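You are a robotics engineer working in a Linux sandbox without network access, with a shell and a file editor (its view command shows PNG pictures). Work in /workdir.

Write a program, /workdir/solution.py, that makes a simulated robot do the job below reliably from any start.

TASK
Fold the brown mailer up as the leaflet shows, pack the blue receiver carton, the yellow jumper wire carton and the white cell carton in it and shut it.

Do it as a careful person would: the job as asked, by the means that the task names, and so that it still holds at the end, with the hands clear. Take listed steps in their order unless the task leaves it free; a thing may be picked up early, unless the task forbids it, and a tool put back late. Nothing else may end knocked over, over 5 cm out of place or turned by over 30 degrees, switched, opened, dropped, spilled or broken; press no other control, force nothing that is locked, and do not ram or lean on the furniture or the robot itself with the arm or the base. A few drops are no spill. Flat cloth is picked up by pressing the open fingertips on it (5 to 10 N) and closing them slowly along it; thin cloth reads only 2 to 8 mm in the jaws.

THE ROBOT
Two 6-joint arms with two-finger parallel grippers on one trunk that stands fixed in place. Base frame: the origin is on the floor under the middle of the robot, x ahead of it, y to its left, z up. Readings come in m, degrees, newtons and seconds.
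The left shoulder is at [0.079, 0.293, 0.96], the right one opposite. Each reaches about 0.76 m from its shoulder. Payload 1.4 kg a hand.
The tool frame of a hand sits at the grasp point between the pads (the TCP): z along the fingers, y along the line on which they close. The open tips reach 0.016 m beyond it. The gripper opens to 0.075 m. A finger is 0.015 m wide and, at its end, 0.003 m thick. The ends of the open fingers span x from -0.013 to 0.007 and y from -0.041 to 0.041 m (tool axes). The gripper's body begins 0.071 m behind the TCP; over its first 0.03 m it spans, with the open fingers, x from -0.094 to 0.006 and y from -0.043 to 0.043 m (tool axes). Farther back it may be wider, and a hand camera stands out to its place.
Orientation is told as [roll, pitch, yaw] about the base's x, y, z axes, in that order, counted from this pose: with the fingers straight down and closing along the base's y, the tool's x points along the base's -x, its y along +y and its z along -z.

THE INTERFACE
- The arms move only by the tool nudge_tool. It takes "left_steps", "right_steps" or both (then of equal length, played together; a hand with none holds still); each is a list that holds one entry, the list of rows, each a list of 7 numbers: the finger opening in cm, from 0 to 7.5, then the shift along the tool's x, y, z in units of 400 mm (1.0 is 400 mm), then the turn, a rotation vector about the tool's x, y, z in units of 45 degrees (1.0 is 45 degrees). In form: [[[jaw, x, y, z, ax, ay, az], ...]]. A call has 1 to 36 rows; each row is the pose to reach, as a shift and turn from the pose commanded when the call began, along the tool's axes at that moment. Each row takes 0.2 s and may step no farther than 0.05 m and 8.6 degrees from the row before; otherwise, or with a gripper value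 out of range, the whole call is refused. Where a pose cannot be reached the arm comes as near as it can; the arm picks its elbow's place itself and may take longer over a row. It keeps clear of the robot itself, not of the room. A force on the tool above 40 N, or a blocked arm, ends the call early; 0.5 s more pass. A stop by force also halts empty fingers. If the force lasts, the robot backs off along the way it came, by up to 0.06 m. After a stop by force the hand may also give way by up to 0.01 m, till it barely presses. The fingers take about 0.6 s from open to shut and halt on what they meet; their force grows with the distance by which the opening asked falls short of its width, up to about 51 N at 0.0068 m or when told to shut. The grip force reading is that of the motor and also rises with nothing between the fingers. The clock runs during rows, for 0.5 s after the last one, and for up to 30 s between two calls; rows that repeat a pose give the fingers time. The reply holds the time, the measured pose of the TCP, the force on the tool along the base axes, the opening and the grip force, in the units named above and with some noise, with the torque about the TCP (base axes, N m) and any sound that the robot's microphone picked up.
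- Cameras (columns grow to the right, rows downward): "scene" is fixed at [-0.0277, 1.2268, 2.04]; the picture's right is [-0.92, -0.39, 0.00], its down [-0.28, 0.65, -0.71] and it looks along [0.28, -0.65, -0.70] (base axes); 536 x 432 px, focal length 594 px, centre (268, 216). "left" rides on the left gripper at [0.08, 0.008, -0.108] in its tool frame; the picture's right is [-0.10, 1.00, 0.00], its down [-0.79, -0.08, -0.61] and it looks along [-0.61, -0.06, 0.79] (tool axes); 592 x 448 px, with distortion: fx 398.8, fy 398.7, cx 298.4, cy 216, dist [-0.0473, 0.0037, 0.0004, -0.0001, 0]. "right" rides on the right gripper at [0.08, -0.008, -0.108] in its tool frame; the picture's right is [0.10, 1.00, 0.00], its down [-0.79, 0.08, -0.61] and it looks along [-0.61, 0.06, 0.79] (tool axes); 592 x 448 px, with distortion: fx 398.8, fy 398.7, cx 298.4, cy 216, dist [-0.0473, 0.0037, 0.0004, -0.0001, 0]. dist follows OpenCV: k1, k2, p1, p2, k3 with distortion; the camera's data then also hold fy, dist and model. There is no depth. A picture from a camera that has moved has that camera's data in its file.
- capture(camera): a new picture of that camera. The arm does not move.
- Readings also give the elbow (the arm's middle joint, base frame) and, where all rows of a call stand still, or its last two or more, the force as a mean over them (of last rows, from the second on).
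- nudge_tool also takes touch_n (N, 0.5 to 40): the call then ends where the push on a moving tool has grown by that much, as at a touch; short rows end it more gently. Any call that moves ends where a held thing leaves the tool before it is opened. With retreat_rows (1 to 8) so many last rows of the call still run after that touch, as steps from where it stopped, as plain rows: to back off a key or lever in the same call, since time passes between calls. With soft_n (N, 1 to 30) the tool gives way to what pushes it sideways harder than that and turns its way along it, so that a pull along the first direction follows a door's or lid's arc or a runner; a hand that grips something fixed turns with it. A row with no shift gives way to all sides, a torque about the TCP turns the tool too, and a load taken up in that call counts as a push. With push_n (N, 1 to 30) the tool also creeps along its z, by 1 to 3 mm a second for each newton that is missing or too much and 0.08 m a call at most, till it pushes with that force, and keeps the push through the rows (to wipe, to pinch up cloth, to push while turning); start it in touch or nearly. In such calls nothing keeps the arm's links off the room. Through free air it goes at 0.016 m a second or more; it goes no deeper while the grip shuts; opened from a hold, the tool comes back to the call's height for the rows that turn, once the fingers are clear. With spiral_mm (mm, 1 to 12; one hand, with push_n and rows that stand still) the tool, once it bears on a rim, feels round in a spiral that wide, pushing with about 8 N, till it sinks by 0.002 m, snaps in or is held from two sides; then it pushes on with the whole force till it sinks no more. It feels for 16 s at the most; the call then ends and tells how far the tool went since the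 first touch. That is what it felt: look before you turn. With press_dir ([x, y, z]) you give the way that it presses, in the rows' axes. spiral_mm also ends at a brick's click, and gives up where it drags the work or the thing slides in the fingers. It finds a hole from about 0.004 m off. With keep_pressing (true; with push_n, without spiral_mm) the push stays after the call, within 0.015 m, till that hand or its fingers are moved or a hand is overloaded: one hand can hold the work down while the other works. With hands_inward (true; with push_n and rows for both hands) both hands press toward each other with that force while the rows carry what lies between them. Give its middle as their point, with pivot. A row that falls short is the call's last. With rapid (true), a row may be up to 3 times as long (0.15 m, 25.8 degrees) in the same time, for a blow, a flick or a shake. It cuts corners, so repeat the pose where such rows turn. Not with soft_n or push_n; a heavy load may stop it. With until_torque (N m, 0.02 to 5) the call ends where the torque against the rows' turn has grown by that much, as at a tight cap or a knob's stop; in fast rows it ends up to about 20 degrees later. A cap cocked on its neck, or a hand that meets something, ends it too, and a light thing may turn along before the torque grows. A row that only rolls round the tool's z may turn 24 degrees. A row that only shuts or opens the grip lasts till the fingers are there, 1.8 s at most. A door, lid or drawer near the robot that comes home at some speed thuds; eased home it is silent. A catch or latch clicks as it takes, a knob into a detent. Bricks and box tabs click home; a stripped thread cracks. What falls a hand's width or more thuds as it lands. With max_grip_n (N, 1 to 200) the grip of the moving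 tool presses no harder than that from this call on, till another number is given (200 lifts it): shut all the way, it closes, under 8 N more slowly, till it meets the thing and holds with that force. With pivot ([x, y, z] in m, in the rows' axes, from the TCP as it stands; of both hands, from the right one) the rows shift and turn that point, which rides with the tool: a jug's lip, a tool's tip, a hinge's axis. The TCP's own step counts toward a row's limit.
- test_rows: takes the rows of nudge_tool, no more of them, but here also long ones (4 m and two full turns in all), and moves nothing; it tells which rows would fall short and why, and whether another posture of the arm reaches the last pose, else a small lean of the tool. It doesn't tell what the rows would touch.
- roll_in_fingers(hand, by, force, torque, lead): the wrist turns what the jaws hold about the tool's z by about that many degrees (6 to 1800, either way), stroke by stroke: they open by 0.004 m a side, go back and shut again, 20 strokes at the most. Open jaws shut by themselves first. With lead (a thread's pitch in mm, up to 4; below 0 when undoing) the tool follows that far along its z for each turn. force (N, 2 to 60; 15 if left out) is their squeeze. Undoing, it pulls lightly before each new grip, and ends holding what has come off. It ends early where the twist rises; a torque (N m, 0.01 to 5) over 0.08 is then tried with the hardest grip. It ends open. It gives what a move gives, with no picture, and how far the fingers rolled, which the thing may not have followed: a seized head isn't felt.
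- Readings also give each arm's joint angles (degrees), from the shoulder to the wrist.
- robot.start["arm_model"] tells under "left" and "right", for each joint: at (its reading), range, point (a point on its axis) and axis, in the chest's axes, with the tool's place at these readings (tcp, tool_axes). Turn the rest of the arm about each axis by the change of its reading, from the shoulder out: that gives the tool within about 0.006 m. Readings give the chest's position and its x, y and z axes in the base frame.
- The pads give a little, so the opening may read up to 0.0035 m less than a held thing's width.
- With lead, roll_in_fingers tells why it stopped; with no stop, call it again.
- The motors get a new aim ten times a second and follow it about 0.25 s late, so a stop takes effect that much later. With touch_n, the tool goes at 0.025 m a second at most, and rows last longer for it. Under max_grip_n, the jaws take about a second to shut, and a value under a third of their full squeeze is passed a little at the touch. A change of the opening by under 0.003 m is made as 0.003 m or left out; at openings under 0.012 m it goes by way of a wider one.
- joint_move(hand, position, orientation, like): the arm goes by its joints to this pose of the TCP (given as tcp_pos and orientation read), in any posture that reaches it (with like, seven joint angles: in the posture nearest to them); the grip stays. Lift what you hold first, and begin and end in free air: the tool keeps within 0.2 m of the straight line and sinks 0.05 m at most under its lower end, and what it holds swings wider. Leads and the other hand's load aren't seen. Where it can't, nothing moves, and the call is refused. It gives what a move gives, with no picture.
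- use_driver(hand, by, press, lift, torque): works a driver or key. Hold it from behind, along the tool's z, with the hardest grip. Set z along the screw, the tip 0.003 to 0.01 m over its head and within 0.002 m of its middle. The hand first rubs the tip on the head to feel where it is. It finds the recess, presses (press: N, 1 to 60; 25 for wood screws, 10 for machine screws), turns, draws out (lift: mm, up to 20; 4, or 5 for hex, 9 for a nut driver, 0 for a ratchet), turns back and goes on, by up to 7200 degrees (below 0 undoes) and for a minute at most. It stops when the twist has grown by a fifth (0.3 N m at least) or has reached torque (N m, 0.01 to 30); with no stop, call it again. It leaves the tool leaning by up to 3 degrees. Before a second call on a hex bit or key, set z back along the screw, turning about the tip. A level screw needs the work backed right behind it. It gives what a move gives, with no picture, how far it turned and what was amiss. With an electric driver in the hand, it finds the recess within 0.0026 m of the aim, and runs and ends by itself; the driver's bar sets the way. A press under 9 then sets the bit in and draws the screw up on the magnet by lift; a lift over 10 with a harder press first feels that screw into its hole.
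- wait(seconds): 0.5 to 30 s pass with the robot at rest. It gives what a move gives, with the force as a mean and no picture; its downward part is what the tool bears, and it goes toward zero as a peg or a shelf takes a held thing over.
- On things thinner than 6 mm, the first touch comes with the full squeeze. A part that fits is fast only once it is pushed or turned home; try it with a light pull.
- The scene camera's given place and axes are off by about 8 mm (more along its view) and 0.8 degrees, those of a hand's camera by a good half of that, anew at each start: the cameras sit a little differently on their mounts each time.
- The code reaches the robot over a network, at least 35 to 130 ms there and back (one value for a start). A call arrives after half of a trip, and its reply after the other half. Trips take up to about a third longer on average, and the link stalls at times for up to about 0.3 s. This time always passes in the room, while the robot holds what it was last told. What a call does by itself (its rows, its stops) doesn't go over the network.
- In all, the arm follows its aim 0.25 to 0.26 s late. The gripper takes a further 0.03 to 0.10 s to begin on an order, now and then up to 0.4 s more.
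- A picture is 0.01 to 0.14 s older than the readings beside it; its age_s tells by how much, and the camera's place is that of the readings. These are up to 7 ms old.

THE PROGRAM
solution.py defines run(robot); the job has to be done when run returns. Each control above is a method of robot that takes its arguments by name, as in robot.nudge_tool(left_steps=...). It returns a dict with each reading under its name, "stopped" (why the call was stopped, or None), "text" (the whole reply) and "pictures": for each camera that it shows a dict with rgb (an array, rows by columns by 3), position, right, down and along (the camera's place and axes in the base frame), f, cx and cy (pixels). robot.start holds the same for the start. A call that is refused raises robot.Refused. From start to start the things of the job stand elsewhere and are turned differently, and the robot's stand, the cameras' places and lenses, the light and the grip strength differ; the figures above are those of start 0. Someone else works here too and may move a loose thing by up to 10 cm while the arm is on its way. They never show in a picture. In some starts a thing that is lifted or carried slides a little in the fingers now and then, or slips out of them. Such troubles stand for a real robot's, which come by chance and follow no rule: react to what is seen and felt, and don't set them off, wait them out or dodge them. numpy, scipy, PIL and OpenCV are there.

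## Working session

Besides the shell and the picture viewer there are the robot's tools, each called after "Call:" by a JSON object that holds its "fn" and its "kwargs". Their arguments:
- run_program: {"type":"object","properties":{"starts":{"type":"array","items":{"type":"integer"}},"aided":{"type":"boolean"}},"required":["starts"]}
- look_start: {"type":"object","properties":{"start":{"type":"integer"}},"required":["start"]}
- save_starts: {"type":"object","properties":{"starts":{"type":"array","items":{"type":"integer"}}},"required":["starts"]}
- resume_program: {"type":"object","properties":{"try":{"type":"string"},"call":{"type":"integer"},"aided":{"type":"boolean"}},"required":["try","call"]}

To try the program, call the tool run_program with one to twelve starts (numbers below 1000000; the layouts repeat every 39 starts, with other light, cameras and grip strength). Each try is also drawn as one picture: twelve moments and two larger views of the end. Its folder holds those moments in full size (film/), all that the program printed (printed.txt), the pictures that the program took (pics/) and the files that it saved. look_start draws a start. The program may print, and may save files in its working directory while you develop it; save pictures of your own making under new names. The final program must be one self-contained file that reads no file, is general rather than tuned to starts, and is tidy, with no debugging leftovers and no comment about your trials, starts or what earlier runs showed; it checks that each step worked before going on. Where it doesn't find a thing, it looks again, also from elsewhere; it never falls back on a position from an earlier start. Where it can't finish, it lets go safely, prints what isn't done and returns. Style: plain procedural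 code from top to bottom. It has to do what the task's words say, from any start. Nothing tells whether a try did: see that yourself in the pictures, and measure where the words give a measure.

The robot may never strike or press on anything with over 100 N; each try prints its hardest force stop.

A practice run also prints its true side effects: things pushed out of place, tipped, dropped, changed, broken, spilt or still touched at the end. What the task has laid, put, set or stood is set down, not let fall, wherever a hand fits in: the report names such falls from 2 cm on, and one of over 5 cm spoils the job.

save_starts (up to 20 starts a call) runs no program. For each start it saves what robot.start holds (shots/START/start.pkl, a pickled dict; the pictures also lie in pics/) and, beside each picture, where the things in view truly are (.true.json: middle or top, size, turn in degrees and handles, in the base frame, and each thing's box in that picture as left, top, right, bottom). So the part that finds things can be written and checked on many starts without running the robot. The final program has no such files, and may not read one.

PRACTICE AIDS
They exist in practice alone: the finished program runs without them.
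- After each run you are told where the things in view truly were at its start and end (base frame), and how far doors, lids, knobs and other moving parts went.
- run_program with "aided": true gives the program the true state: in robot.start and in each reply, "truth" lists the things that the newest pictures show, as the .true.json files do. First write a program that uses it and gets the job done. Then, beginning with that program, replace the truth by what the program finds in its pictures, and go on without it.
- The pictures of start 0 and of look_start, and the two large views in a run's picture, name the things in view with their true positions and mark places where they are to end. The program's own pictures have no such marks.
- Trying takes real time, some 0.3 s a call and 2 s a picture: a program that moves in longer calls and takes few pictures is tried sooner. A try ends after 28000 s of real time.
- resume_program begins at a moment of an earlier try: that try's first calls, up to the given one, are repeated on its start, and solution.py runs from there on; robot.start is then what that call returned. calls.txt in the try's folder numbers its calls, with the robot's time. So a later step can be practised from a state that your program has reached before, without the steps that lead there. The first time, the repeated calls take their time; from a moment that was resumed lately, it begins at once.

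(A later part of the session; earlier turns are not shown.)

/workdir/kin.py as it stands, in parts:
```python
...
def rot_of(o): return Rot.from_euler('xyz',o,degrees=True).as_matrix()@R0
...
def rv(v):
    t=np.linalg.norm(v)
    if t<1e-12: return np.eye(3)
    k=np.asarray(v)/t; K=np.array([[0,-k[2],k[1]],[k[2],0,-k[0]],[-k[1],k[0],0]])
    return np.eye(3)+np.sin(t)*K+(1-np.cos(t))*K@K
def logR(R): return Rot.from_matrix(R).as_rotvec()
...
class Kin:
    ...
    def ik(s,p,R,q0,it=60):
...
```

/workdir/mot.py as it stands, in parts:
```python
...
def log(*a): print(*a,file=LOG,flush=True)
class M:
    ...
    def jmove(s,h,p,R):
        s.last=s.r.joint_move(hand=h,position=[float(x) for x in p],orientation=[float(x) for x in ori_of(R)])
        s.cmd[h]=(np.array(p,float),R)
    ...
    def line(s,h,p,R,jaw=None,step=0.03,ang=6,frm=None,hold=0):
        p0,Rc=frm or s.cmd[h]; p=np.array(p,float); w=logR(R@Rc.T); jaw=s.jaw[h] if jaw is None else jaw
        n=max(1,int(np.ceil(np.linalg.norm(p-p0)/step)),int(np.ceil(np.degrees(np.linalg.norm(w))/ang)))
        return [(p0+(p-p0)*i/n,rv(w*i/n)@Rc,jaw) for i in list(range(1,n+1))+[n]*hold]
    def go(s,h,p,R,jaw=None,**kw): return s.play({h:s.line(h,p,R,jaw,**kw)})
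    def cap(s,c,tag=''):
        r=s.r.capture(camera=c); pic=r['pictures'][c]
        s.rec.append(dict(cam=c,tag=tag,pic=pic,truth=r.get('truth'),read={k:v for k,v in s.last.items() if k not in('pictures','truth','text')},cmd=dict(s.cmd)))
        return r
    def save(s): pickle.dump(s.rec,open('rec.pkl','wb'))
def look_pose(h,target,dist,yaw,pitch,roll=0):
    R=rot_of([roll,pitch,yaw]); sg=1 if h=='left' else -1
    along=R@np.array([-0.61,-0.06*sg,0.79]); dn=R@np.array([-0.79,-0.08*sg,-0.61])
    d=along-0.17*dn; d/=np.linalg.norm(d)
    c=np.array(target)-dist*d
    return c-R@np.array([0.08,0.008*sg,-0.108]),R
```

Call:
{"fn": "run_program", "kwargs": {"starts": [2]}}

```text
start 2: the program crashed; ended at 77 s after 48 calls; force stops 0; side effects: none; picture: runs/005_start2/film.png
truly, at the start (base frame, m): brown mailer middle [0.432, 0.118, 0.741], turned -93.0 degrees; blue receiver carton middle [0.301, -0.089, 0.748], turned 82.0 degrees; brown mailer inside top [0.436, 0.118, 0.743], turned -93.0 degrees; yellow jumper wire carton middle [0.376, -0.183, 0.748], turned 23.0 degrees; white cell carton middle [0.542, -0.108, 0.749], turned 130.0 degrees; brown mailer front wall middle [0.347, 0.122, 0.741], turned to 0.0 degrees (shut 90.0, open 0.0); brown mailer right inner wall middle [0.423, -0.073, 0.741], turned to 0.0 degrees (shut 90.0, open 0.0); brown mailer left front ear middle [0.354, 0.233, 0.741], turned to -0.0 degrees (shut 90.0, open 0.0); brown mailer right front ear middle [0.343, 0.011, 0.741], turned to -0.0 degrees (shut 90.0, open 0.0); brown mailer right wall top middle [0.424, -0.039, 0.741], turned to 0.0 degrees (shut 90.0, open 0.0); brown mailer left outer wall middle [0.438, 0.24, 0.741], turned to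 -0.0 degrees (shut 90.0, open 0.0); brown mailer right outer wall middle [0.426, -0.004, 0.741], turned to -0.0 degrees (shut 90.0, open 0.0); brown mailer left wall top middle [0.44, 0.275, 0.741], turned to 0.0 degrees (shut 90.0, open 0.0); brown mailer back wall middle [0.518, 0.114, 0.741], turned to -0.0 degrees (shut 90.0, open 0.0); brown mailer left inner wall middle [0.442, 0.309, 0.741], turned to 0.0 degrees (shut 90.0, open 0.0); brown mailer right back ear middle [0.511, 0.003, 0.741], turned to 0.0 degrees (shut 90.0, open 0.0)
truly, at the end (base frame, m): brown mailer middle [0.432, 0.118, 0.741], turned -93.0 degrees; blue receiver carton middle [0.301, -0.089, 0.748], turned 82.0 degrees; brown mailer inside top [0.436, 0.118, 0.743], turned -93.0 degrees; yellow jumper wire carton middle [0.376, -0.183, 0.748], turned 23.0 degrees; white cell carton middle [0.542, -0.108, 0.749], turned 130.0 degrees; steel parts dish middle [0.13, -0.67, 0.781], turned 180.0 degrees; brown mailer left inner wall middle [0.442, 0.309, 0.741], turned to 0.0 degrees (shut 90.0, open 0.0); brown mailer left front ear middle [0.354, 0.233, 0.741], turned to -0.0 degrees (shut 90.0, open 0.0); brown mailer left wall top middle [0.44, 0.275, 0.741], turned to 0.0 degrees (shut 90.0, open 0.0); brown mailer left outer wall middle [0.438, 0.24, 0.741], turned to -0.0 degrees (shut 90.0, open 0.0); orange t-shirt middle [0.535, 0.7, 0.742], its own corners (two of the hem, then the upper outer ends) [[0.292, 0.85, 0.742], [0.315, 0.518, 0.742], [0.667, 0.456, 0.743], [0.632, 0.96, 0.743]], the middle of its top edge [0.737, 0.714, 0.742], 100% lying open
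truly, parts that move: brown mailer front wall turns from 90 (shut) to 0 (open) degrees: 0 at the start, 0 to 0 on the way, 0 at the end; brown mailer right inner wall turns from 90 (shut) to 0 (open) degrees: 0 at the start, 0 to 0 on the way, 0 at the end; brown mailer left front ear turns from 90 (shut) to 0 (open) degrees: -0 at the start, -0 to -0 on the way, -0 at the end; brown mailer right front ear turns from 90 (shut) to 0 (open) degrees: -0 at the start, -0 to -0 on the way, -0 at the end; brown mailer right wall top turns from 90 (shut) to 0 (open) degrees: 0 at the start, 0 to 0 on the way, 0 at the end; brown mailer left outer wall turns from 90 (shut) to 0 (open) degrees: -0 at the start, -0 to -0 on the way, -0 at the end; brown mailer right outer wall turns from 90 (shut) to 0 (open) degrees: -0 at the start, -0 to -0 on the way, -0 at the end; brown mailer left wall top turns from 90 (shut) to 0 (open) degrees: 0 at the start, 0 to 0 on the way, 0 at the end
Traceback (most recent call last):
  File "solution.py", line 8, in run
    m.jmove(h,[0.35,0.12 if h=='left' else 0.0,0.98],rot_of([0,0,0]))
    ~~~~~~~^^^^^^^^^^^^^^^^^^^^^^^^^^^^^^^^^^^^^^^^^^^^^^^^^^^^^^^^^^
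  File "/workdir/mot.py", line 18, in jmove
    s.last=s.r.joint_move(hand=h,position=[float(x) for x in p],orientation=[float(x) for x in ori_of(R)])
           ~~~~~~~~~~~~~~^^^^^^^^^^^^^^^^^^^^^^^^^^^^^^^^^^^^^^^^^^^^^^^^^^^^^^^^^^^^^^^^^^^^^^^^^^^^^^^^^
Refused: it found no way there; nothing moved
```

```bash
cd /workdir; cat runs/005_start2/log.txt; cat > mont.py <<'E'
import sys,glob
from PIL import Image,ImageDraw
def mont(files,out,cols=4,sc=0.75,rot=False):
    ims=[Image.open(f).convert('RGB') for f in files]
    w=int(max(i.width for i in ims)*sc);h=int(max(i.height for i in ims)*sc)
    rows=(len(ims)+cols-1)//cols
    W=Image.new('RGB',(w*min(cols,len(ims)),h*rows))
    for k,(i,f) in enumerate(zip(ims,files)):
        i=i.resize((int(i.width*sc),int(i.height*sc)),Image.LANCZOS)
        ImageDraw.Draw(i).text((3,3),f.split('/')[-1][:-4],fill=(255,255,0))
        W.paste(i,((k%cols)*w,(k//cols)*h))
    W.save(out)
if __name__=='__main__':
    mont(sys.argv[3:],'/workdir/v/a.png',int(sys.argv[1]),float(sys.argv[2]))
E
python3 mont.py 4 0.6 $(ls runs/005_start2/pics/*left.png | sed -n 2,13p)
```

```text
left [-0.9 18.  97.7 58.3 58.4 66.3] [ 0.2  1.5 -0.8  1.4  1.2 -1.2] [-2.746   1.4009 -8.5077] [7.4, 0.1, 0.9]
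left [15.9 48.4 57.  76.7 76.6 47.4] [-0.1 -1.8  2.2 -1.6 -1.1  1. ] [-0.8657 -2.069   5.1384] [-11.6, 2.3, -2.3]
left [ 32.4   5.6 113.1  43.1  88.3  73.6] [-0.2  1.2 -0.8  1.2 -1.1 -1. ] [-2.6918 -0.1987 -3.4337] [4.8, -2.4, 0.8]
left [31.9 48.8 56.8 79.1 95.1 43.4] [-0.  -1.3  1.2 -1.4 -1.2  0.9] [ 0.4816 -4.309   4.1961] [-9.7, 5.0, -3.0]
left [ 36.6  35.7  73.1  81.3 111.4 -19.2] [-0.3  1.9 -0.7  1.  -0.9  1.2] [-3.1019  0.2903 -9.0324] [6.7, -5.0, 0.7]
left [22.   4.5 92.4 76.  82.2 31. ] [ 0.5  0.9 -0.5  1.   1.  -0.7] [-1.6793  1.369  -2.6372] [4.4, -2.8, 3.8]
left [34.1 38.  76.1 71.9 95.7 55.9] [-0.3 -1.2  1.8 -0.9 -1.2 -0.8] [-4.0048  1.8182  0.6029] [-5.4, 4.3, -1.0]
left [ 31.8  16.6  84.7  78.5 104.6   5.2] [ 0.4  1.6 -1.3 -1.  -1.3  1. ] [  4.8763 -10.805   -4.8755] [5.0, -3.8, 1.4]
left [25.7 27.5 84.8 54.9 90.3 95. ] [-0.1 -1.1 -0.7  1.4  1.1 -0.9] [-0.3909  4.2788 10.0195] [0.7, -0.5, 3.1]
left [26.4 16.1 91.6 68.7 94.  37.3] [-0.5  1.4 -0.5 -1.4 -1.3  0.8] [ 6.7979 -5.1518 -5.603 ] [6.3, -2.5, 2.3]
left [ 34.   21.9 102.9  47.   97.9  64.6] [-0.7 -1.6 -0.1  1.2 -1.1 -1. ] [-1.6332  2.4976  9.927 ] [0.3, 1.0, 2.6]
left [20.5 15.2 82.  81.6 73.4 40.6] [ 0.4  1.3  1.2 -1.7  1.2  1. ] [  3.7345  -0.8779 -13.7801] [-0.5, -1.5, -2.7]
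left [14.1 34.3 82.7 58.9 83.1 61.5] [ 0.2 -1.4  1.4  1.2 -1.  -1.1] [-12.0636  -1.1323   4.7128] [-7.4, 0.5, -0.2]
left [ 10.8   6.7  89.3  78.4  84.6 -10.1] [ 0.8  1.2 -1.1 -1.2 -0.9  1.3] [ 8.5027 -9.0537 -1.2437] [5.2, -2.4, 1.7]
left [20.9 40.1 68.9 68.3 83.  45.8] [-0.4 -0.9  0.1  1.5  0.2 -0.9] [-3.7488  5.8383  6.5307] [-8.3, 4.4, -2.2]
left [ 25.8  20.6  91.   53.3  97.2 -40.8] [-0.4  1.8 -1.3  1.7 -1.2  0.8] [-2.1547 -0.0881 -7.6574] [7.7, -3.4, 0.7]
left [ 33.8  33.6  81.5  59.8 105.9  42.2] [-0.4 -1.4  1.1 -1.1 -1.  -0.9] [ 0.124  -0.2124  4.7587] [-6.6, 5.4, -1.4]
left [ 15.8  29.1  70.9  76.   90.3 -43.8] [-0.1  0.8  1.3 -1.4  1.   0.4] [  1.8396   3.1033 -10.2585] [-0.8, -0.8, -3.3]
left [35.8 10.1 93.9 65.6 88.3 92.3] [-0.1  1.5 -0.8  1.1 -0.7 -0.8] [-1.8654 -0.0867 -5.375 ] [7.0, -3.4, 2.4]
left [  0.4  37.6  70.5  73.7  67.8 -36. ] [ 0.5 -1.2  0.9 -1.3  1.1  1.2] [ 1.1875 -0.9527  3.2465] [-7.8, -0.7, -1.6]
left [ 37.2   4.1 106.4  60.   97.9  67.6] [-0.4  1.2 -0.2 -1.5 -1.2 -1.3] [ 4.1403 -4.3074 -4.074 ] [4.2, -2.1, 0.1]
left [ 7.5 20.3 90.7 65.9 76.4  4.2] [ 0.2 -1.1  1.6 -1.6  1.   0.9] [-0.348   0.7767 -1.3478] [-7.8, 0.3, -2.5]
```

View /workdir/v/a.png

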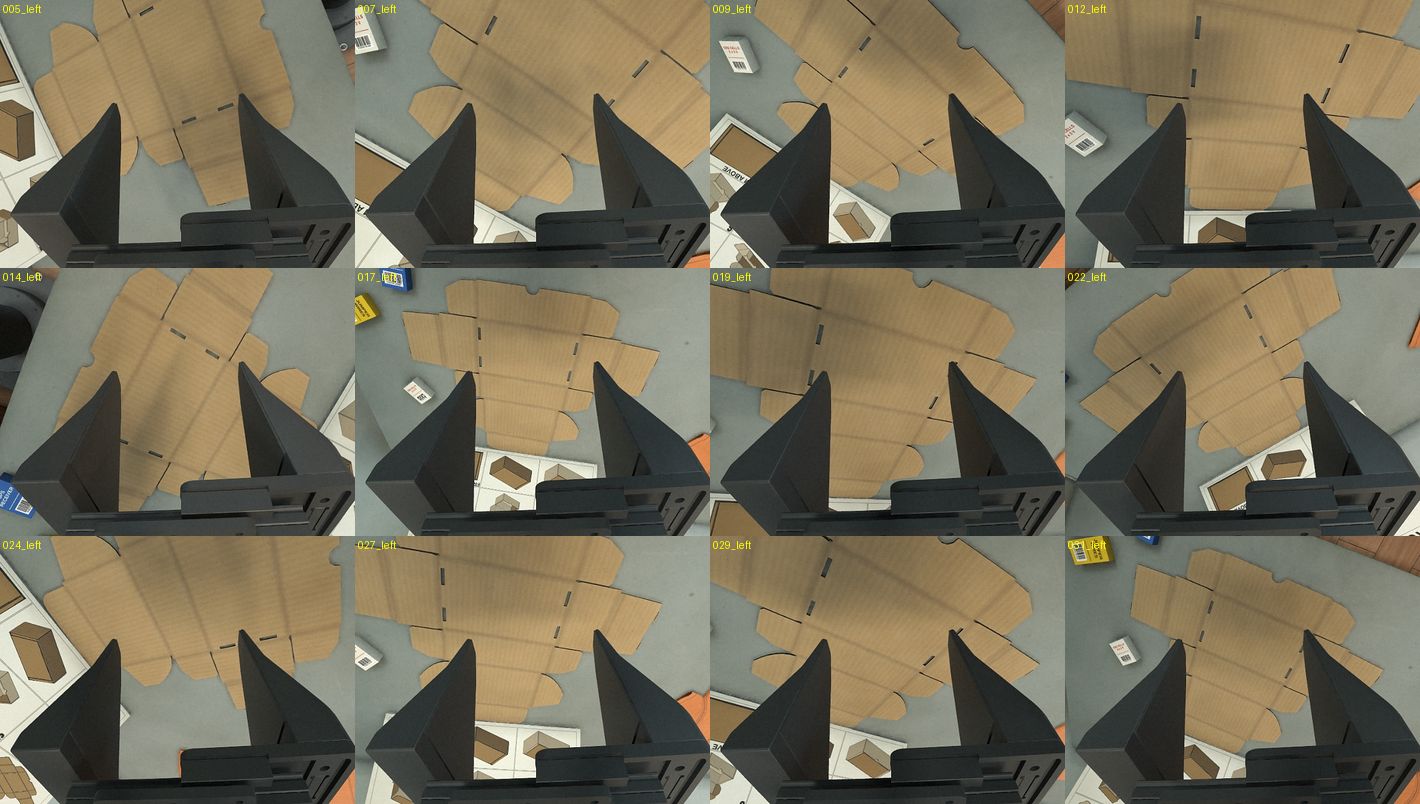

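```bash
cd /workdir; cat > vis0.py <<'E'
import json,numpy as np,cv2
from kin import *
def load(f):
    c=json.load(open(f[:-4]+'.json')); c['rgb']=cv2.imread(f)[:,:,::-1].copy(); return c
class Cam:
    def __init__(s,pic):
        s.rgb=np.asarray(pic['rgb']); s.p=np.array(pic['position'],float)
        s.R=Rot.from_matrix(np.array([pic['right'],pic['down'],pic['along']]).T).as_matrix()
        s.f=np.array([pic['f'],pic.get('fy',pic['f'])]); s.c=np.array([pic['cx'],pic['cy']])-0.5
        s.d=np.array(pic.get('dist',np.zeros(5)),float)
    def proj(s,P,R=None,p=None):
        X=(np.asarray(P)-(s.p if p is None else p))@(s.R if R is None else R)
        z=np.maximum(X[...,2],1e-3); x=X[...,0]/z;y=X[...,1]/z; r=np.minimum(x*x+y*y,2.0);k1,k2,p1,p2,k3=s.d
        g=1+r*(k1+r*(k2+r*k3))
        return np.stack([x*g+2*p1*x*y+p2*(r+2*x*x),y*g+p1*(r+2*y*y)+2*p2*x*y],-1)*s.f+s.c
    def ray(s,uv):
        K=np.array([[s.f[0],0,s.c[0]],[0,s.f[1],s.c[1]],[0,0,1]])
        n=cv2.undistortPoints(np.asarray(uv,float).reshape(-1,1,2),K,s.d).reshape(-1,2)
        return np.c_[n,np.ones(len(n))]@s.R.T
    def plane(s,uv,z):
        d=s.ray(uv); return s.p+d*((z-s.p[2])/d[:,2])[:,None]
def Rz(a): return rv([0,0,a])
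def rect(cam,o,R,xs,ys,z=0.0):
    X,Y=np.meshgrid(xs,ys); P=np.stack([X,Y,np.full_like(X,z)],-1)@R.T+o
    uv=cam.proj(P).astype(np.float32)
    return cv2.remap(cam.rgb,uv[...,0],uv[...,1],cv2.INTER_CUBIC)
E
python3 - <<'E'
from vis0 import *
import glob
fs=sorted(glob.glob('runs/005_start2/pics/*left.png'))[1:]
print([f[-12:-9] for f in fs])
xs=np.arange(-0.25,0.25,0.0006);ys=np.arange(0.31,-0.15,-0.0006)
ims=[rect(Cam(load(f)),np.array([0.432,0.118,0.743]),Rz(np.radians(-93)),xs,ys) for f in [fs[5],fs[0]]]
cv2.imwrite('v/a.png',np.hstack(ims)[:,:,::-1])
E
```

```text
['005', '007', '009', '012', '014', '017', '019', '022', '024', '027', '029', '031', '034', '036', '039', '041', '044', '046', '049', '051', '054', '056']
```

View /workdir/v/a.png

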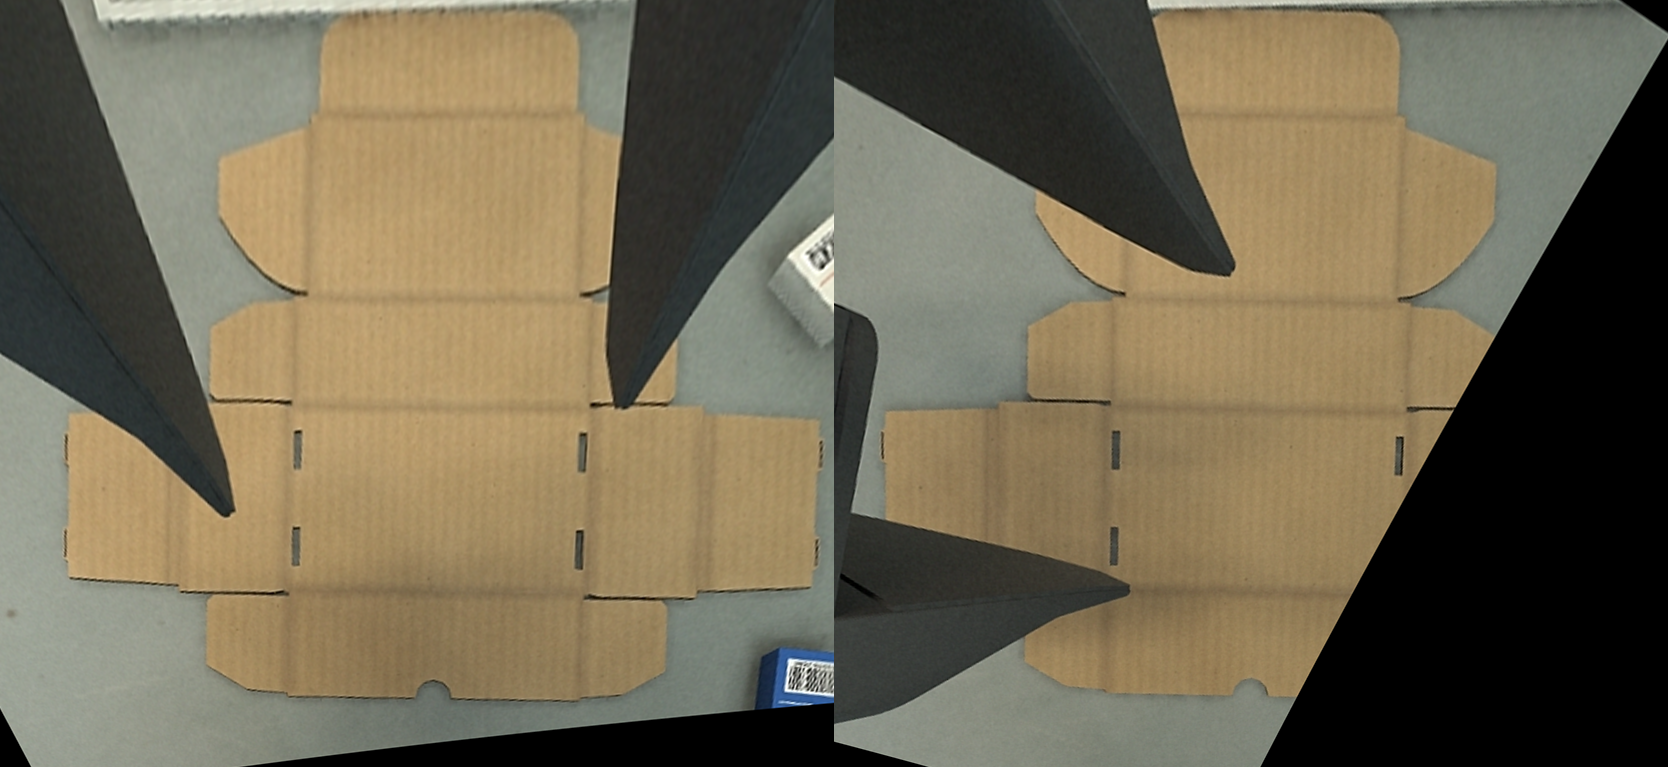

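```bash
cd /workdir; cat > fit0.py <<'E'
from vis0 import *
import glob,pickle
from scipy.optimize import least_squares
from scipy.ndimage import map_coordinates
np.set_printoptions(precision=2,suppress=True,linewidth=200)
OUT=np.array([(10,-116.4),(87.3,-116.4),(87.3,-114.5),(111,-113.5),(135.3,-100),(135.3,-61),(132,-58),(90,-58),(90,-55.5),(153.9,-55.5),(153.9,-52.5),(220.5,-48.5),
 (220.5,48.5),(153.9,52.5),(153.9,55.5),(90,55.5),(90,58),(132,58),(135.3,61),(135.3,100),(111,113.5),(87.3,114.5),(87.3,119),(96,122),(111,133),(131,163),(131,196),(81,216),(81,222),(76.5,222),(76.5,265),(71,277),(60,282),(0,282)],float)
def segs():
    S=[(OUT[i],OUT[i+1]) for i in range(len(OUT)-1)]
    sl=np.array([(82,17),(82,39),(86.5,39),(86.5,17)],float)
    for sy in (1,-1):
        q=sl*[1,sy]; q=q if sy>0 else q[::-1]
        S+=[(q[i],q[(i+1)%4]) for i in range(4)]
    return S
def samples():
    P=[];N=[]
    for a,b in segs():
        L=np.linalg.norm(b-a)
        if L<8: continue
        n=np.array([b[1]-a[1],a[0]-b[0]])/L
        for t in np.arange(3,L-2.9,4):
            for sx in (1,-1): P.append((a+(b-a)*t/L)*[sx,1]);N.append(n*[sx,1])
    return np.c_[np.array(P)/1000,np.zeros(len(P))],np.c_[np.array(N),np.zeros(len(P))]
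def brown(rgb):
    x=rgb.astype(np.float32); return x[...,0]-x[...,2]
if __name__=='__main__':
    fs=sorted(glob.glob('runs/005_start2/pics/*left.png'))[1:]
    P,N=samples(); Rb=Rz(np.radians(-92.9)); o=np.array([0.432,0.118,0.743]); PW=P@Rb.T+o; NW=N@Rb.T
    med=np.median([load(f)['rgb'].max(2) for f in fs],0); mask=cv2.dilate((med<95).astype(np.uint8),np.ones((7,7)))
    xs=np.arange(-0.24,0.24,0.0004);ys=np.arange(0.30,-0.13,-0.0004); stack=[];res=[]
    for f in fs:
        c=Cam(load(f)); B=cv2.GaussianBlur(brown(c.rgb),(0,0),0.8); R0c,p0=c.R.copy(),c.p.copy()
        for rad in (25,16,10,6,3,2,2):
            uv=c.proj(PW); t=c.proj(PW+np.cross([0,0,1],NW)*1e-3)-uv; n=np.c_[t[:,1],-t[:,0]]; n/=np.linalg.norm(n,axis=1)[:,None]
            n*=np.sign(((c.proj(PW+NW*1e-3)-uv)*n).sum(1))[:,None]
            d=np.arange(-rad-1,rad+1.01,0.25); Q=uv[:,None]+d[None,:,None]*n[:,None]
            pr=map_coordinates(B,[Q[...,1],Q[...,0]],order=1,cval=np.nan); mk=map_coordinates(mask,[Q[...,1],Q[...,0]],order=0,cval=1).max(1)
            g=np.nan_to_num(pr[:,:-8]-pr[:,8:]); k=g.argmax(1); ok=(g.max(1)>15)&(mk==0)
            tgt=uv+d[4:-4][k][:,None]*n
            def fn(x): return ((c.proj(PW[ok],rv(x[:3])@c.R,c.p+x[3:])-tgt[ok])*n[ok]).sum(1)
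            s=least_squares(fn,np.zeros(6),loss='cauchy',f_scale=max(0.5,rad/4)); c.R=rv(s.x[:3])@c.R; c.p=c.p+s.x[3:]
        print(f[-12:-9],ok.sum(),np.median(np.abs(s.fun)).round(2),(c.p-p0)*1000,np.degrees(logR(c.R@R0c.T)))
        res.append((f,R0c,p0,c.R,c.p))
        im=rect(c,o,Rb,xs,ys).astype(np.float32); c.rgb=(1-mask)*255; v=rect(c,o,Rb,xs,ys)>250; im[~v]=np.nan; stack.append(im.astype(np.float16))
    pickle.dump(res,open('fit0.pkl','wb'))
    im=np.zeros(stack[0].shape,np.uint8)
    for a in range(0,len(ys),100): im[a:a+100]=np.nan_to_num(np.nanmedian(np.array([s[a:a+100] for s in stack],np.float32),0)).clip(0,255)
    cv2.imwrite('v/mosaic.png',im[:,:,::-1])
    for a,b in segs():
        q=[tuple(np.round(np.array([(v[0]+240)/0.4,(300-v[1])/0.4])*16).astype(int)) for v in (a,b)]
        cv2.line(im,q[0],q[1],(255,0,0),1,cv2.LINE_AA,4)
    cv2.imwrite('v/a.png',im[:,:,::-1])
E
python3 fit0.py 2>&1 | grep -v -i warn
```

```text
005 235 0.49 [-0.08 -0.13 -0.54] [0.25 1.74 1.22]
007 209 0.52 [ 3.54 -2.32  1.67] [1.31 1.08 2.21]
009 268 0.47 [ 3.53  1.24 -3.6 ] [1.43 1.06 1.9 ]
012 228 0.49 [2.29 1.09 2.04] [1.08 0.09 1.74]
014 247 0.44 [ 4.99 -0.92  4.76] [1.32 0.71 1.7 ]
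017 380 0.48 [-2.38  2.78 -3.43] [0.73 0.72 1.2 ]
019 289 0.5 [2.75 1.94 0.19] [ 1.26 -0.11  1.54]
022 323 0.48 [-2.12 -1.   -0.61] [0.83 0.01 1.34]
024 242 0.53 [-3.24  6.81 -0.67] [0.66 0.4  1.01]
027 324 0.5 [0.   0.97 0.01] [0.79 0.49 1.82]
029 288 0.37 [ 4.19  1.24 -0.43] [1.35 0.74 1.94]
031 322 0.48 [-1.65  1.75 -3.69] [0.99 0.49 1.41]
034 241 0.51 [-0.76  0.59  2.51] [0.6  1.1  1.06]
036 362 0.48 [-3.59 -2.63  1.17] [0.17 1.22 1.5 ]
039 252 0.51 [ 2.58 -0.37  1.14] [1.48 1.14 2.03]
041 255 0.57 [-0.53  2.73  2.73] [0.53 1.9  1.6 ]
044 240 0.47 [ 1.79  4.28 -0.48] [0.84 0.14 1.4 ]
046 288 0.48 [ 0.13 -1.89  4.13] [0.82 1.69 1.34]
049 318 0.48 [ 4.94  5.16 -1.72] [1.49 1.13 1.43]
051 293 0.47 [ 1.37 -1.59  5.6 ] [0.14 2.28 1.08]
054 324 0.49 [ 3.25  0.82 -3.22] [1.43 0.55 1.84]
056 354 0.48 [-1.2  -0.37  2.11] [0.16 1.23 1.45]
```

View /workdir/v/a.png

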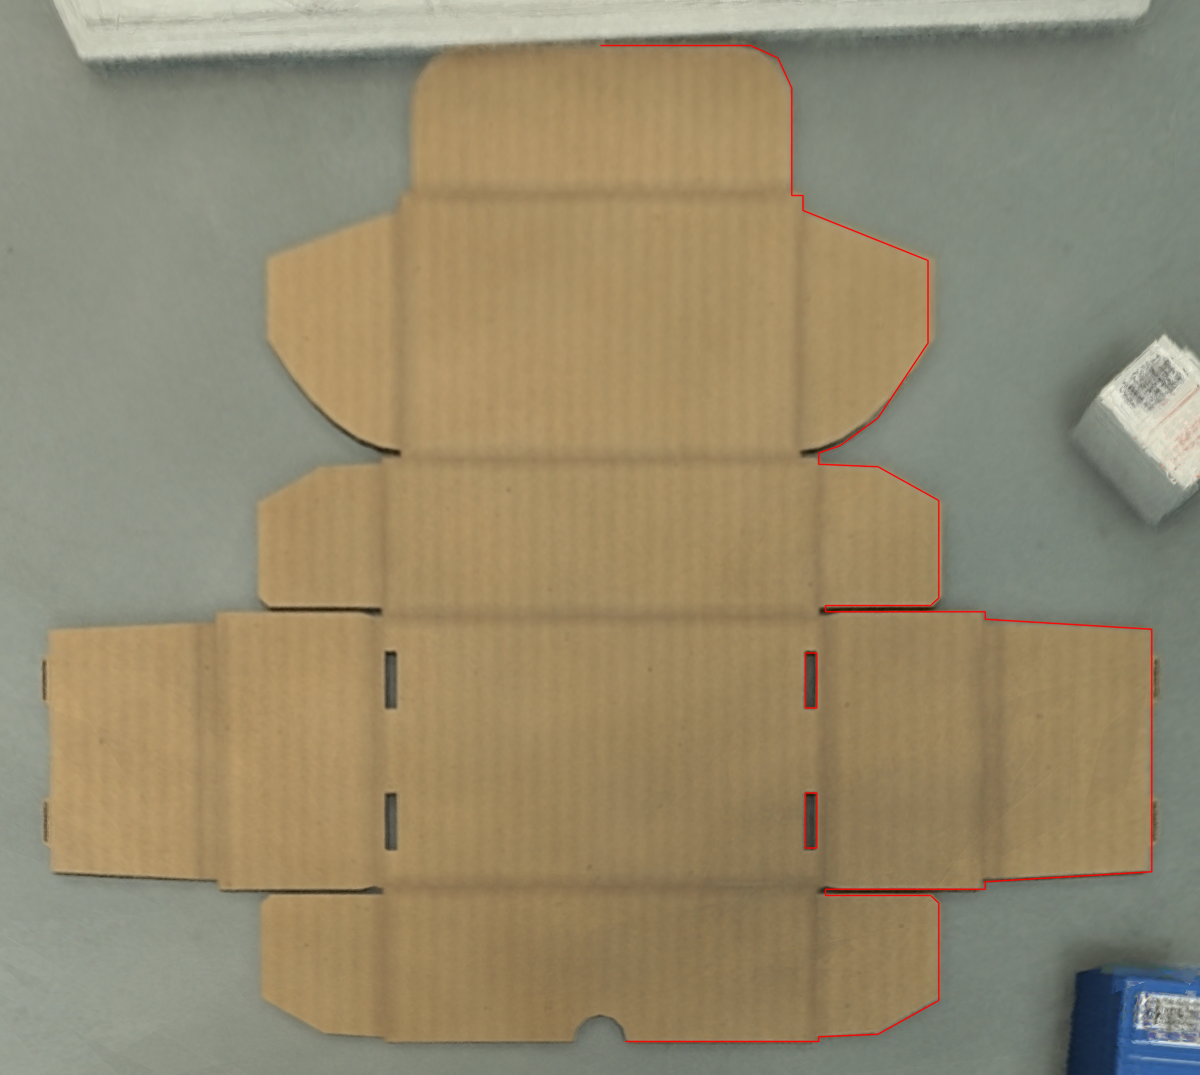

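```bash
cd /workdir; cat > solution.py <<'E'
import sys; sys.path.insert(0,'/workdir')
from mot import *
def run(robot):
    m=M(robot)
    m.jmove('right',[0.33,-0.2,0.93],rot_of([0,-10,0]))
    m.jmove('left',[0.40,0.10,0.86],rot_of([0,0,0]))
    p,R=look_pose('right',[0.42,0.10,0.90],0.27,85,-45); log(p,m.kin['right'].ik(p,R,m.q('right')))
    m.go('right',p,R,hold=2); m.cap('right')
    for yaw,jaw in ((0,0),(45,0),(90,0),(90,7.5),(-45,7.5),(-85,3)):
        R=rot_of([0,0,yaw]); m.go('left',np.array([0.444,0.10,0.86])+R[:,0]*0.044,R,jaw,hold=4); m.cap('right'); 
        if yaw==45: m.cap('left')
    m.save()
E
```

```text
(no output)
```

Call:
{"fn": "run_program", "kwargs": {"starts": [2]}}

```text
start 2: the program ran to its end; ended at 27 s after 17 calls; force stops 0; side effects: none; picture: runs/006_start2/film.png
truly, at the start (base frame, m): brown mailer middle [0.432, 0.118, 0.741], turned -93.0 degrees; blue receiver carton middle [0.301, -0.089, 0.748], turned 82.0 degrees; brown mailer inside top [0.436, 0.118, 0.743], turned -93.0 degrees; yellow jumper wire carton middle [0.376, -0.183, 0.748], turned 23.0 degrees; white cell carton middle [0.542, -0.108, 0.749], turned 130.0 degrees; brown mailer front wall middle [0.347, 0.122, 0.741], turned to 0.0 degrees (shut 90.0, open 0.0); brown mailer right inner wall middle [0.423, -0.073, 0.741], turned to 0.0 degrees (shut 90.0, open 0.0); brown mailer left front ear middle [0.354, 0.233, 0.741], turned to -0.0 degrees (shut 90.0, open 0.0); brown mailer right front ear middle [0.343, 0.011, 0.741], turned to -0.0 degrees (shut 90.0, open 0.0); brown mailer right wall top middle [0.424, -0.039, 0.741], turned to 0.0 degrees (shut 90.0, open 0.0); brown mailer left outer wall middle [0.438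, 0.24, 0.741], turned to -0.0 degrees (shut 90.0, open 0.0); brown mailer right outer wall middle [0.426, -0.004, 0.741], turned to -0.0 degrees (shut 90.0, open 0.0); brown mailer left wall top middle [0.44, 0.275, 0.741], turned to 0.0 degrees (shut 90.0, open 0.0); brown mailer back wall middle [0.518, 0.114, 0.741], turned to -0.0 degrees (shut 90.0, open 0.0); brown mailer left inner wall middle [0.442, 0.309, 0.741], turned to 0.0 degrees (shut 90.0, open 0.0); brown mailer right back ear middle [0.511, 0.003, 0.741], turned to 0.0 degrees (shut 90.0, open 0.0)
truly, at the end (base frame, m): brown mailer middle [0.432, 0.118, 0.741], turned -93.0 degrees; blue receiver carton middle [0.301, -0.089, 0.748], turned 82.0 degrees; brown mailer inside top [0.436, 0.118, 0.743], turned -93.0 degrees; yellow jumper wire carton middle [0.376, -0.183, 0.748], turned 23.0 degrees; brown mailer left outer wall middle [0.438, 0.24, 0.741], turned to -0.0 degrees (shut 90.0, open 0.0); brown mailer back wall middle [0.518, 0.114, 0.741], turned to -0.0 degrees (shut 90.0, open 0.0); brown mailer front wall middle [0.347, 0.122, 0.741], turned to 0.0 degrees (shut 90.0, open 0.0); brown mailer left back ear middle [0.522, 0.225, 0.741], turned to 0.0 degrees (shut 90.0, open 0.0); brown mailer left front ear middle [0.354, 0.233, 0.741], turned to -0.0 degrees (shut 90.0, open 0.0); brown mailer left wall top middle [0.44, 0.275, 0.741], turned to 0.0 degrees (shut 90.0, open 0.0); brown mailer left inner wall middle [0.442, 0.309, 0.741], turned to 0.0 degrees (shut 90.0, open 0.0); brown mailer right outer wall middle [0.426, -0.004, 0.741], turned to -0.0 degrees (shut 90.0, open 0.0); brown mailer right back ear middle [0.511, 0.003, 0.741], turned to 0.0 degrees (shut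 90.0, open 0.0); brown mailer right front ear middle [0.343, 0.011, 0.741], turned to -0.0 degrees (shut 90.0, open 0.0); brown mailer lid middle [0.601, 0.109, 0.741], turned to -0.0 degrees (shut 90.0, open 0.0); brown mailer left lid wing middle [0.607, 0.212, 0.741], turned to 0.0 degrees (shut 90.0, open 0.0)
truly, parts that move: brown mailer front wall turns from 90 (shut) to 0 (open) degrees: 0 at the start, 0 to 0 on the way, 0 at the end; brown mailer right inner wall turns from 90 (shut) to 0 (open) degrees: 0 at the start, 0 to 0 on the way, 0 at the end; brown mailer left front ear turns from 90 (shut) to 0 (open) degrees: -0 at the start, -0 to -0 on the way, -0 at the end; brown mailer right front ear turns from 90 (shut) to 0 (open) degrees: -0 at the start, -0 to -0 on the way, -0 at the end; brown mailer right wall top turns from 90 (shut) to 0 (open) degrees: 0 at the start, 0 to 0 on the way, 0 at the end; brown mailer left outer wall turns from 90 (shut) to 0 (open) degrees: -0 at the start, -0 to -0 on the way, -0 at the end; brown mailer right outer wall turns from 90 (shut) to 0 (open) degrees: -0 at the start, -0 to -0 on the way, -0 at the end; brown mailer left wall top turns from 90 (shut) to 0 (open) degrees: 0 at the start, 0 to 0 on the way, 0 at the end
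```

```bash
cd /workdir; cat runs/006_start2/log.txt; python3 - <<'E'
import pickle,numpy as np,cv2
r=pickle.load(open('runs/006_start2/rec.pkl','rb'))
ims=[np.rot90((255*(x['pic']['rgb']/255.)**0.6).astype(np.uint8),2) for x in r]
ims=[cv2.resize(i[100:,130:470],None,fx=1.3,fy=1.3,interpolation=cv2.INTER_CUBIC) for i in ims]
cv2.imwrite('v/a.png',np.vstack([np.hstack(ims[:4]),np.hstack(ims[4:8])])[:,:,::-1])
E
```

```text
[ 0.4134 -0.0249  0.9589] (array([ 0.4999,  0.3428,  1.6123,  0.6806,  0.9413, -0.8159]), np.float64(5.304065825310206e-08))
```

View /workdir/v/a.png

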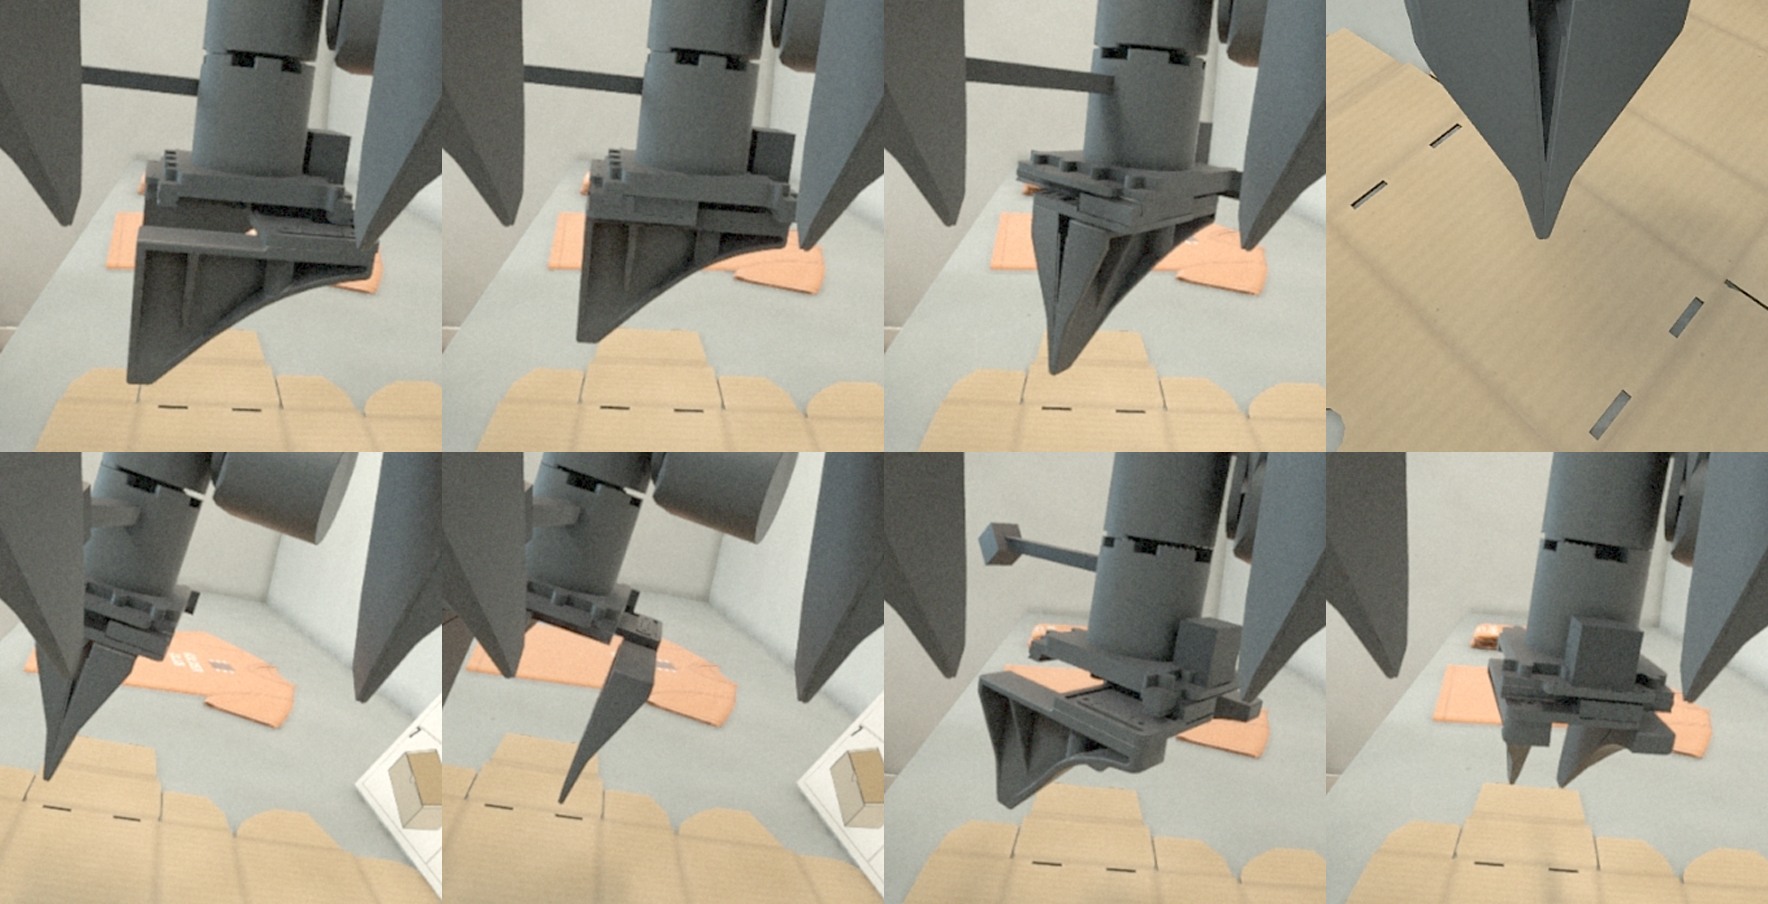

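```bash
cd /workdir; cat > fit1.py <<'E'
from vis0 import *
import pickle,re
from scipy.optimize import least_squares
np.set_printoptions(precision=2,suppress=True,linewidth=200)
res=pickle.load(open('fit0.pkl','rb'))
d=pickle.load(open('shots/2/start.pkl','rb'));k=Kin(d['arm_model']['left'])
c=Cam(d['pictures']['left']);p,R=np.array(d['left_tcp_pos']),rot_of(d['left_orientation'])
Rm=R.T@c.R;pm=R.T@(c.p-p);print(pm*1000,Rm)
L=[[np.array(x.split(),float) for x in re.findall(r'\[([^\]]*)\]',l)[:2]] for l in open('runs/005_start2/log.txt')]
Q=[];S=[]
for (f,R0c,p0,R1,p1),(qc,dq) in zip(res,L):
    Rt=R0c@Rm.T;pt=p0-Rt@pm; q,e=k.ik(pt,Rt,np.radians(qc)); Q.append(q);S.append(-np.sign(dq))
Q=np.array(Q);S=np.array(S)
def grav(q):
    p,R,J,P=k.fk(q,True);A=J[3:].T
    ms=[(1.5,(P[1]+P[2])/2,2),(1.0,(P[2]+P[3])/2,3),(0.45,P[4],4),(0.4,P[5],5),(0.7,p+R@[-0.044,0,-0.08],6)]
    t=np.zeros(6)
    for m,x,n in ms:
        for i in range(n): t[i]+=A[i]@np.cross(x-P[i],[0,0,-9.81*m])
    return t
G=np.array([grav(q) for q in Q])
def model(x,i,use):
    q=Q[i]+x[:6]+use[0]*x[12:18]*S[i]+use[1]*x[18:24]*G[i]+use[2]*x[27:33]*np.tanh(G[i]/0.1)
    p,R=k.fk(q); return p+R@(pm+x[6:9])+x[24:27],R@rv(x[9:12])@Rm
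for use in ((0,0,0),(1,0,0),(0,1,0),(0,0,1),(1,1,0),(1,1,1)):
    def fn(x):
        r=[]
        for i,(f,_,_,R1,p1) in enumerate(res):
            p,R=model(x,i,use); t=np.array([0.45,0.118,0.743])
            r+=list((R1.T@(t-p1)-R.T@(t-p))/0.0007)+list(logR(R@R1.T)/0.004)
        return np.r_[r,x[:6]/0.03,x[6:9]/0.004,x[9:12]/0.01,x[12:18]/0.02,x[18:24]/0.02,x[24:27]/0.002,x[27:33]/0.02]
    s=least_squares(fn,np.zeros(33));r=s.fun[:132].reshape(-1,6);x=s.x
    print(use,'rms mm',r[:,:3].std(0)*0.7,'deg',np.degrees(r[:,3:].std(0)*0.004))
    print('  off',np.degrees(x[:6]),'mount',x[6:9]*1000,np.degrees(x[9:12]),'bl',np.degrees(x[12:18]),'flex',np.degrees(x[18:24]),x[24:27]*1000,np.degrees(x[27:]))
print(G[:6])
E
python3 fit1.py
```

```text
[  79.86    8.99 -107.81] [[-0.1  -0.79 -0.61]
 [ 1.   -0.08 -0.06]
 [-0.   -0.61  0.79]]
(0, 0, 0) rms mm [1.11 0.92 1.28] deg [0.28 0.34 0.35]
  off [-0.34 -1.51  2.04  1.12  0.58  0.99] mount [-1.27  1.55  0.52] [ 0.39 -0.39 -0.18] bl [-0.  0.  0.  0. -0. -0.] flex [-0. -0.  0.  0. -0.  0.] [ 8.15 -4.34 -0.9 ] [0. 0. 0. 0. 0. 0.]
(1, 0, 0) rms mm [0.92 0.57 1.15] deg [0.29 0.3  0.27]
  off [-0.2  -1.16  1.3   1.52  0.61  1.08] mount [-0.75  1.64 -0.58] [ 0.41 -0.4  -0.2 ] bl [-0.17 -0.06 -0.03 -0.12 -0.02 -0.11] flex [ 0. -0. -0. -0. -0. -0.] [ 7.4  -3.16 -2.97] [0. 0. 0. 0. 0. 0.]
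(0, 1, 0) rms mm [1.05 0.83 1.2 ] deg [0.27 0.32 0.35]
  off [-0.32 -1.19  1.65  1.17  0.64  1.01] mount [-1.5   1.39  0.78] [ 0.41 -0.36 -0.18] bl [-0.  0.  0. -0.  0.  0.] flex [-0.   -0.   -0.03  0.54 -0.61  0.  ] [ 6.53 -3.6  -1.11] [0. 0. 0. 0. 0. 0.]
(0, 0, 1) rms mm [1.08 0.88 1.2 ] deg [0.27 0.34 0.35]
  off [-0.33 -0.92  1.36  0.93  0.59  1.01] mount [-1.26  1.28 -0.8 ] [ 0.38 -0.39 -0.17] bl [-0. -0. -0.  0. -0. -0.] flex [ 0. -0. -0.  0. -0. -0.] [ 7.47 -3.74 -1.56] [ 0.   -0.41  0.6   0.1  -0.15  0.03]
(1, 1, 0) rms mm [0.72 0.62 1.1 ] deg [0.28 0.29 0.28]
  off [-0.22 -0.94  0.65  1.48  0.64  1.07] mount [-0.95  1.5  -0.36] [ 0.42 -0.39 -0.19] bl [-0.15 -0.08 -0.05 -0.11 -0.07 -0.1 ] flex [-0.   -0.    0.07  0.35 -0.68  0.  ] [ 6.19 -2.79 -2.74] [0. 0. 0. 0. 0. 0.]
(1, 1, 1) rms mm [0.72 0.62 1.1 ] deg [0.27 0.29 0.28]
  off [-0.22 -0.66  0.49  1.48  0.65  1.07] mount [-0.95  1.51 -0.34] [ 0.42 -0.39 -0.19] bl [-0.15 -0.08 -0.05 -0.11 -0.07 -0.1 ] flex [ 0.    0.    0.06  0.37 -0.87  0.  ] [ 6.22 -2.84 -2.75] [-0.   -0.29  0.22 -0.    0.05  0.02]
[[ 0.    8.12  5.25  0.3   0.37  0.  ]
 [ 0.   11.44  5.22  0.15  0.18  0.  ]
 [ 0.    6.6   5.59  0.7   0.03 -0.  ]
 [ 0.   11.44  5.14  0.07 -0.05  0.  ]
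 [ 0.   10.01  4.82 -0.22 -0.25  0.  ]
 [ 0.    6.2   5.4   0.36  0.09 -0.  ]]
```

```bash
cd /workdir; python3 - <<'E'
from vis0 import *
import pickle
np.set_printoptions(precision=2,suppress=True,linewidth=200)
ims=[]
for s in [0,1,2,3,4,5,6,7]:
    d=pickle.load(open(f'shots/{s}/start.pkl','rb'))
    row=[]
    for h in ['left','right']:
        c=Cam(d['pictures'][h]);p,R=np.array(d[h+'_tcp_pos']),rot_of(d[h+'_orientation'])
        print(s,h,R.T@(c.p-p)*1000,np.degrees(logR(R.T@c.R)),c.f,c.c,c.d[:2]*100,d[h+'_grip_width'])
        for sy in (-1,1):
            pts=np.array([[0.006,sy*.0375,0.016],[-0.006,sy*.0375,0.016],[0.006,sy*.0375,0.0]])@R.T+p
            uv=c.proj(pts);u,v=uv[0].round().astype(int)
            im=cv2.resize(c.rgb[v-25:v+35,u-25:u+25],None,fx=4,fy=4,interpolation=cv2.INTER_CUBIC)
            for a in uv: cv2.circle(im,tuple(((a-[u-25,v-25]+.5)*4).astype(int)),2,(255,0,0),-1)
            row.append(im)
    ims.append(np.hstack(row))
cv2.imwrite('v/a.png',np.hstack([np.vstack(ims[:4]),np.vstack(ims[4:])])[:,:,::-1])
E
```

```text
0 left [  78.5     7.57 -107.62] [-28.5  -31.36  91.81] [398.8 398.7] [297.9 215.5] [-4.73  0.37] 0.0749
0 right [  80.03   -7.55 -107.88] [-30.59 -27.81  81.15] [398.8 398.7] [297.9 215.5] [-4.73  0.37] 0.0749
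1 left [  80.66    8.45 -107.77] [-28.44 -31.31  91.84] [398.8 398.7] [297.9 215.5] [-4.73  0.37] 0.075
1 right [  79.7    -8.27 -107.83] [-30.59 -27.76  81.15] [398.8 398.7] [297.9 215.5] [-4.73  0.37] 0.075
2 left [  79.86    8.99 -107.81] [-28.59 -31.23  91.69] [398.8 398.7] [297.9 215.5] [-4.73  0.37] 0.075
2 right [  80.07   -8.   -107.74] [-30.73 -27.63  81.02] [398.8 398.7] [297.9 215.5] [-4.73  0.37] 0.075
3 left [  79.52    8.83 -107.82] [-28.35 -31.42  91.77] [398.8 398.7] [297.9 215.5] [-4.73  0.37] 0.075
3 right [  80.11   -7.94 -108.11] [-30.52 -27.73  81.1 ] [398.8 398.7] [297.9 215.5] [-4.73  0.37] 0.075
4 left [  78.99    6.7  -107.5 ] [-28.49 -31.37  91.82] [398.8 398.7] [297.9 215.5] [-4.73  0.37] 0.0749
4 right [  79.68   -7.6  -107.81] [-30.63 -27.66  81.06] [398.8 398.7] [297.9 215.5] [-4.73  0.37] 0.0749
5 left [  80.17    8.59 -107.66] [-28.48 -31.52  91.67] [398.8 398.7] [297.9 215.5] [-4.73  0.37] 0.075
5 right [  79.96   -7.92 -108.23] [-30.5  -27.82  80.93] [398.8 398.7] [297.9 215.5] [-4.73  0.37] 0.075
6 left [  80.81    8.44 -107.96] [-28.37 -31.39  91.79] [398.8 398.7] [297.9 215.5] [-4.73  0.37] 0.0749
6 right [  79.72   -8.23 -107.71] [-30.56 -27.71  81.1 ] [398.8 398.7] [297.9 215.5] [-4.73  0.37] 0.0749
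7 left [  79.62    8.59 -107.68] [-28.38 -31.32  91.77] [398.8 398.7] [297.9 215.5] [-4.73  0.37] 0.075
7 right [  80.06   -7.91 -107.89] [-30.51 -27.7   81.1 ] [398.8 398.7] [297.9 215.5] [-4.73  0.37] 0.075
```

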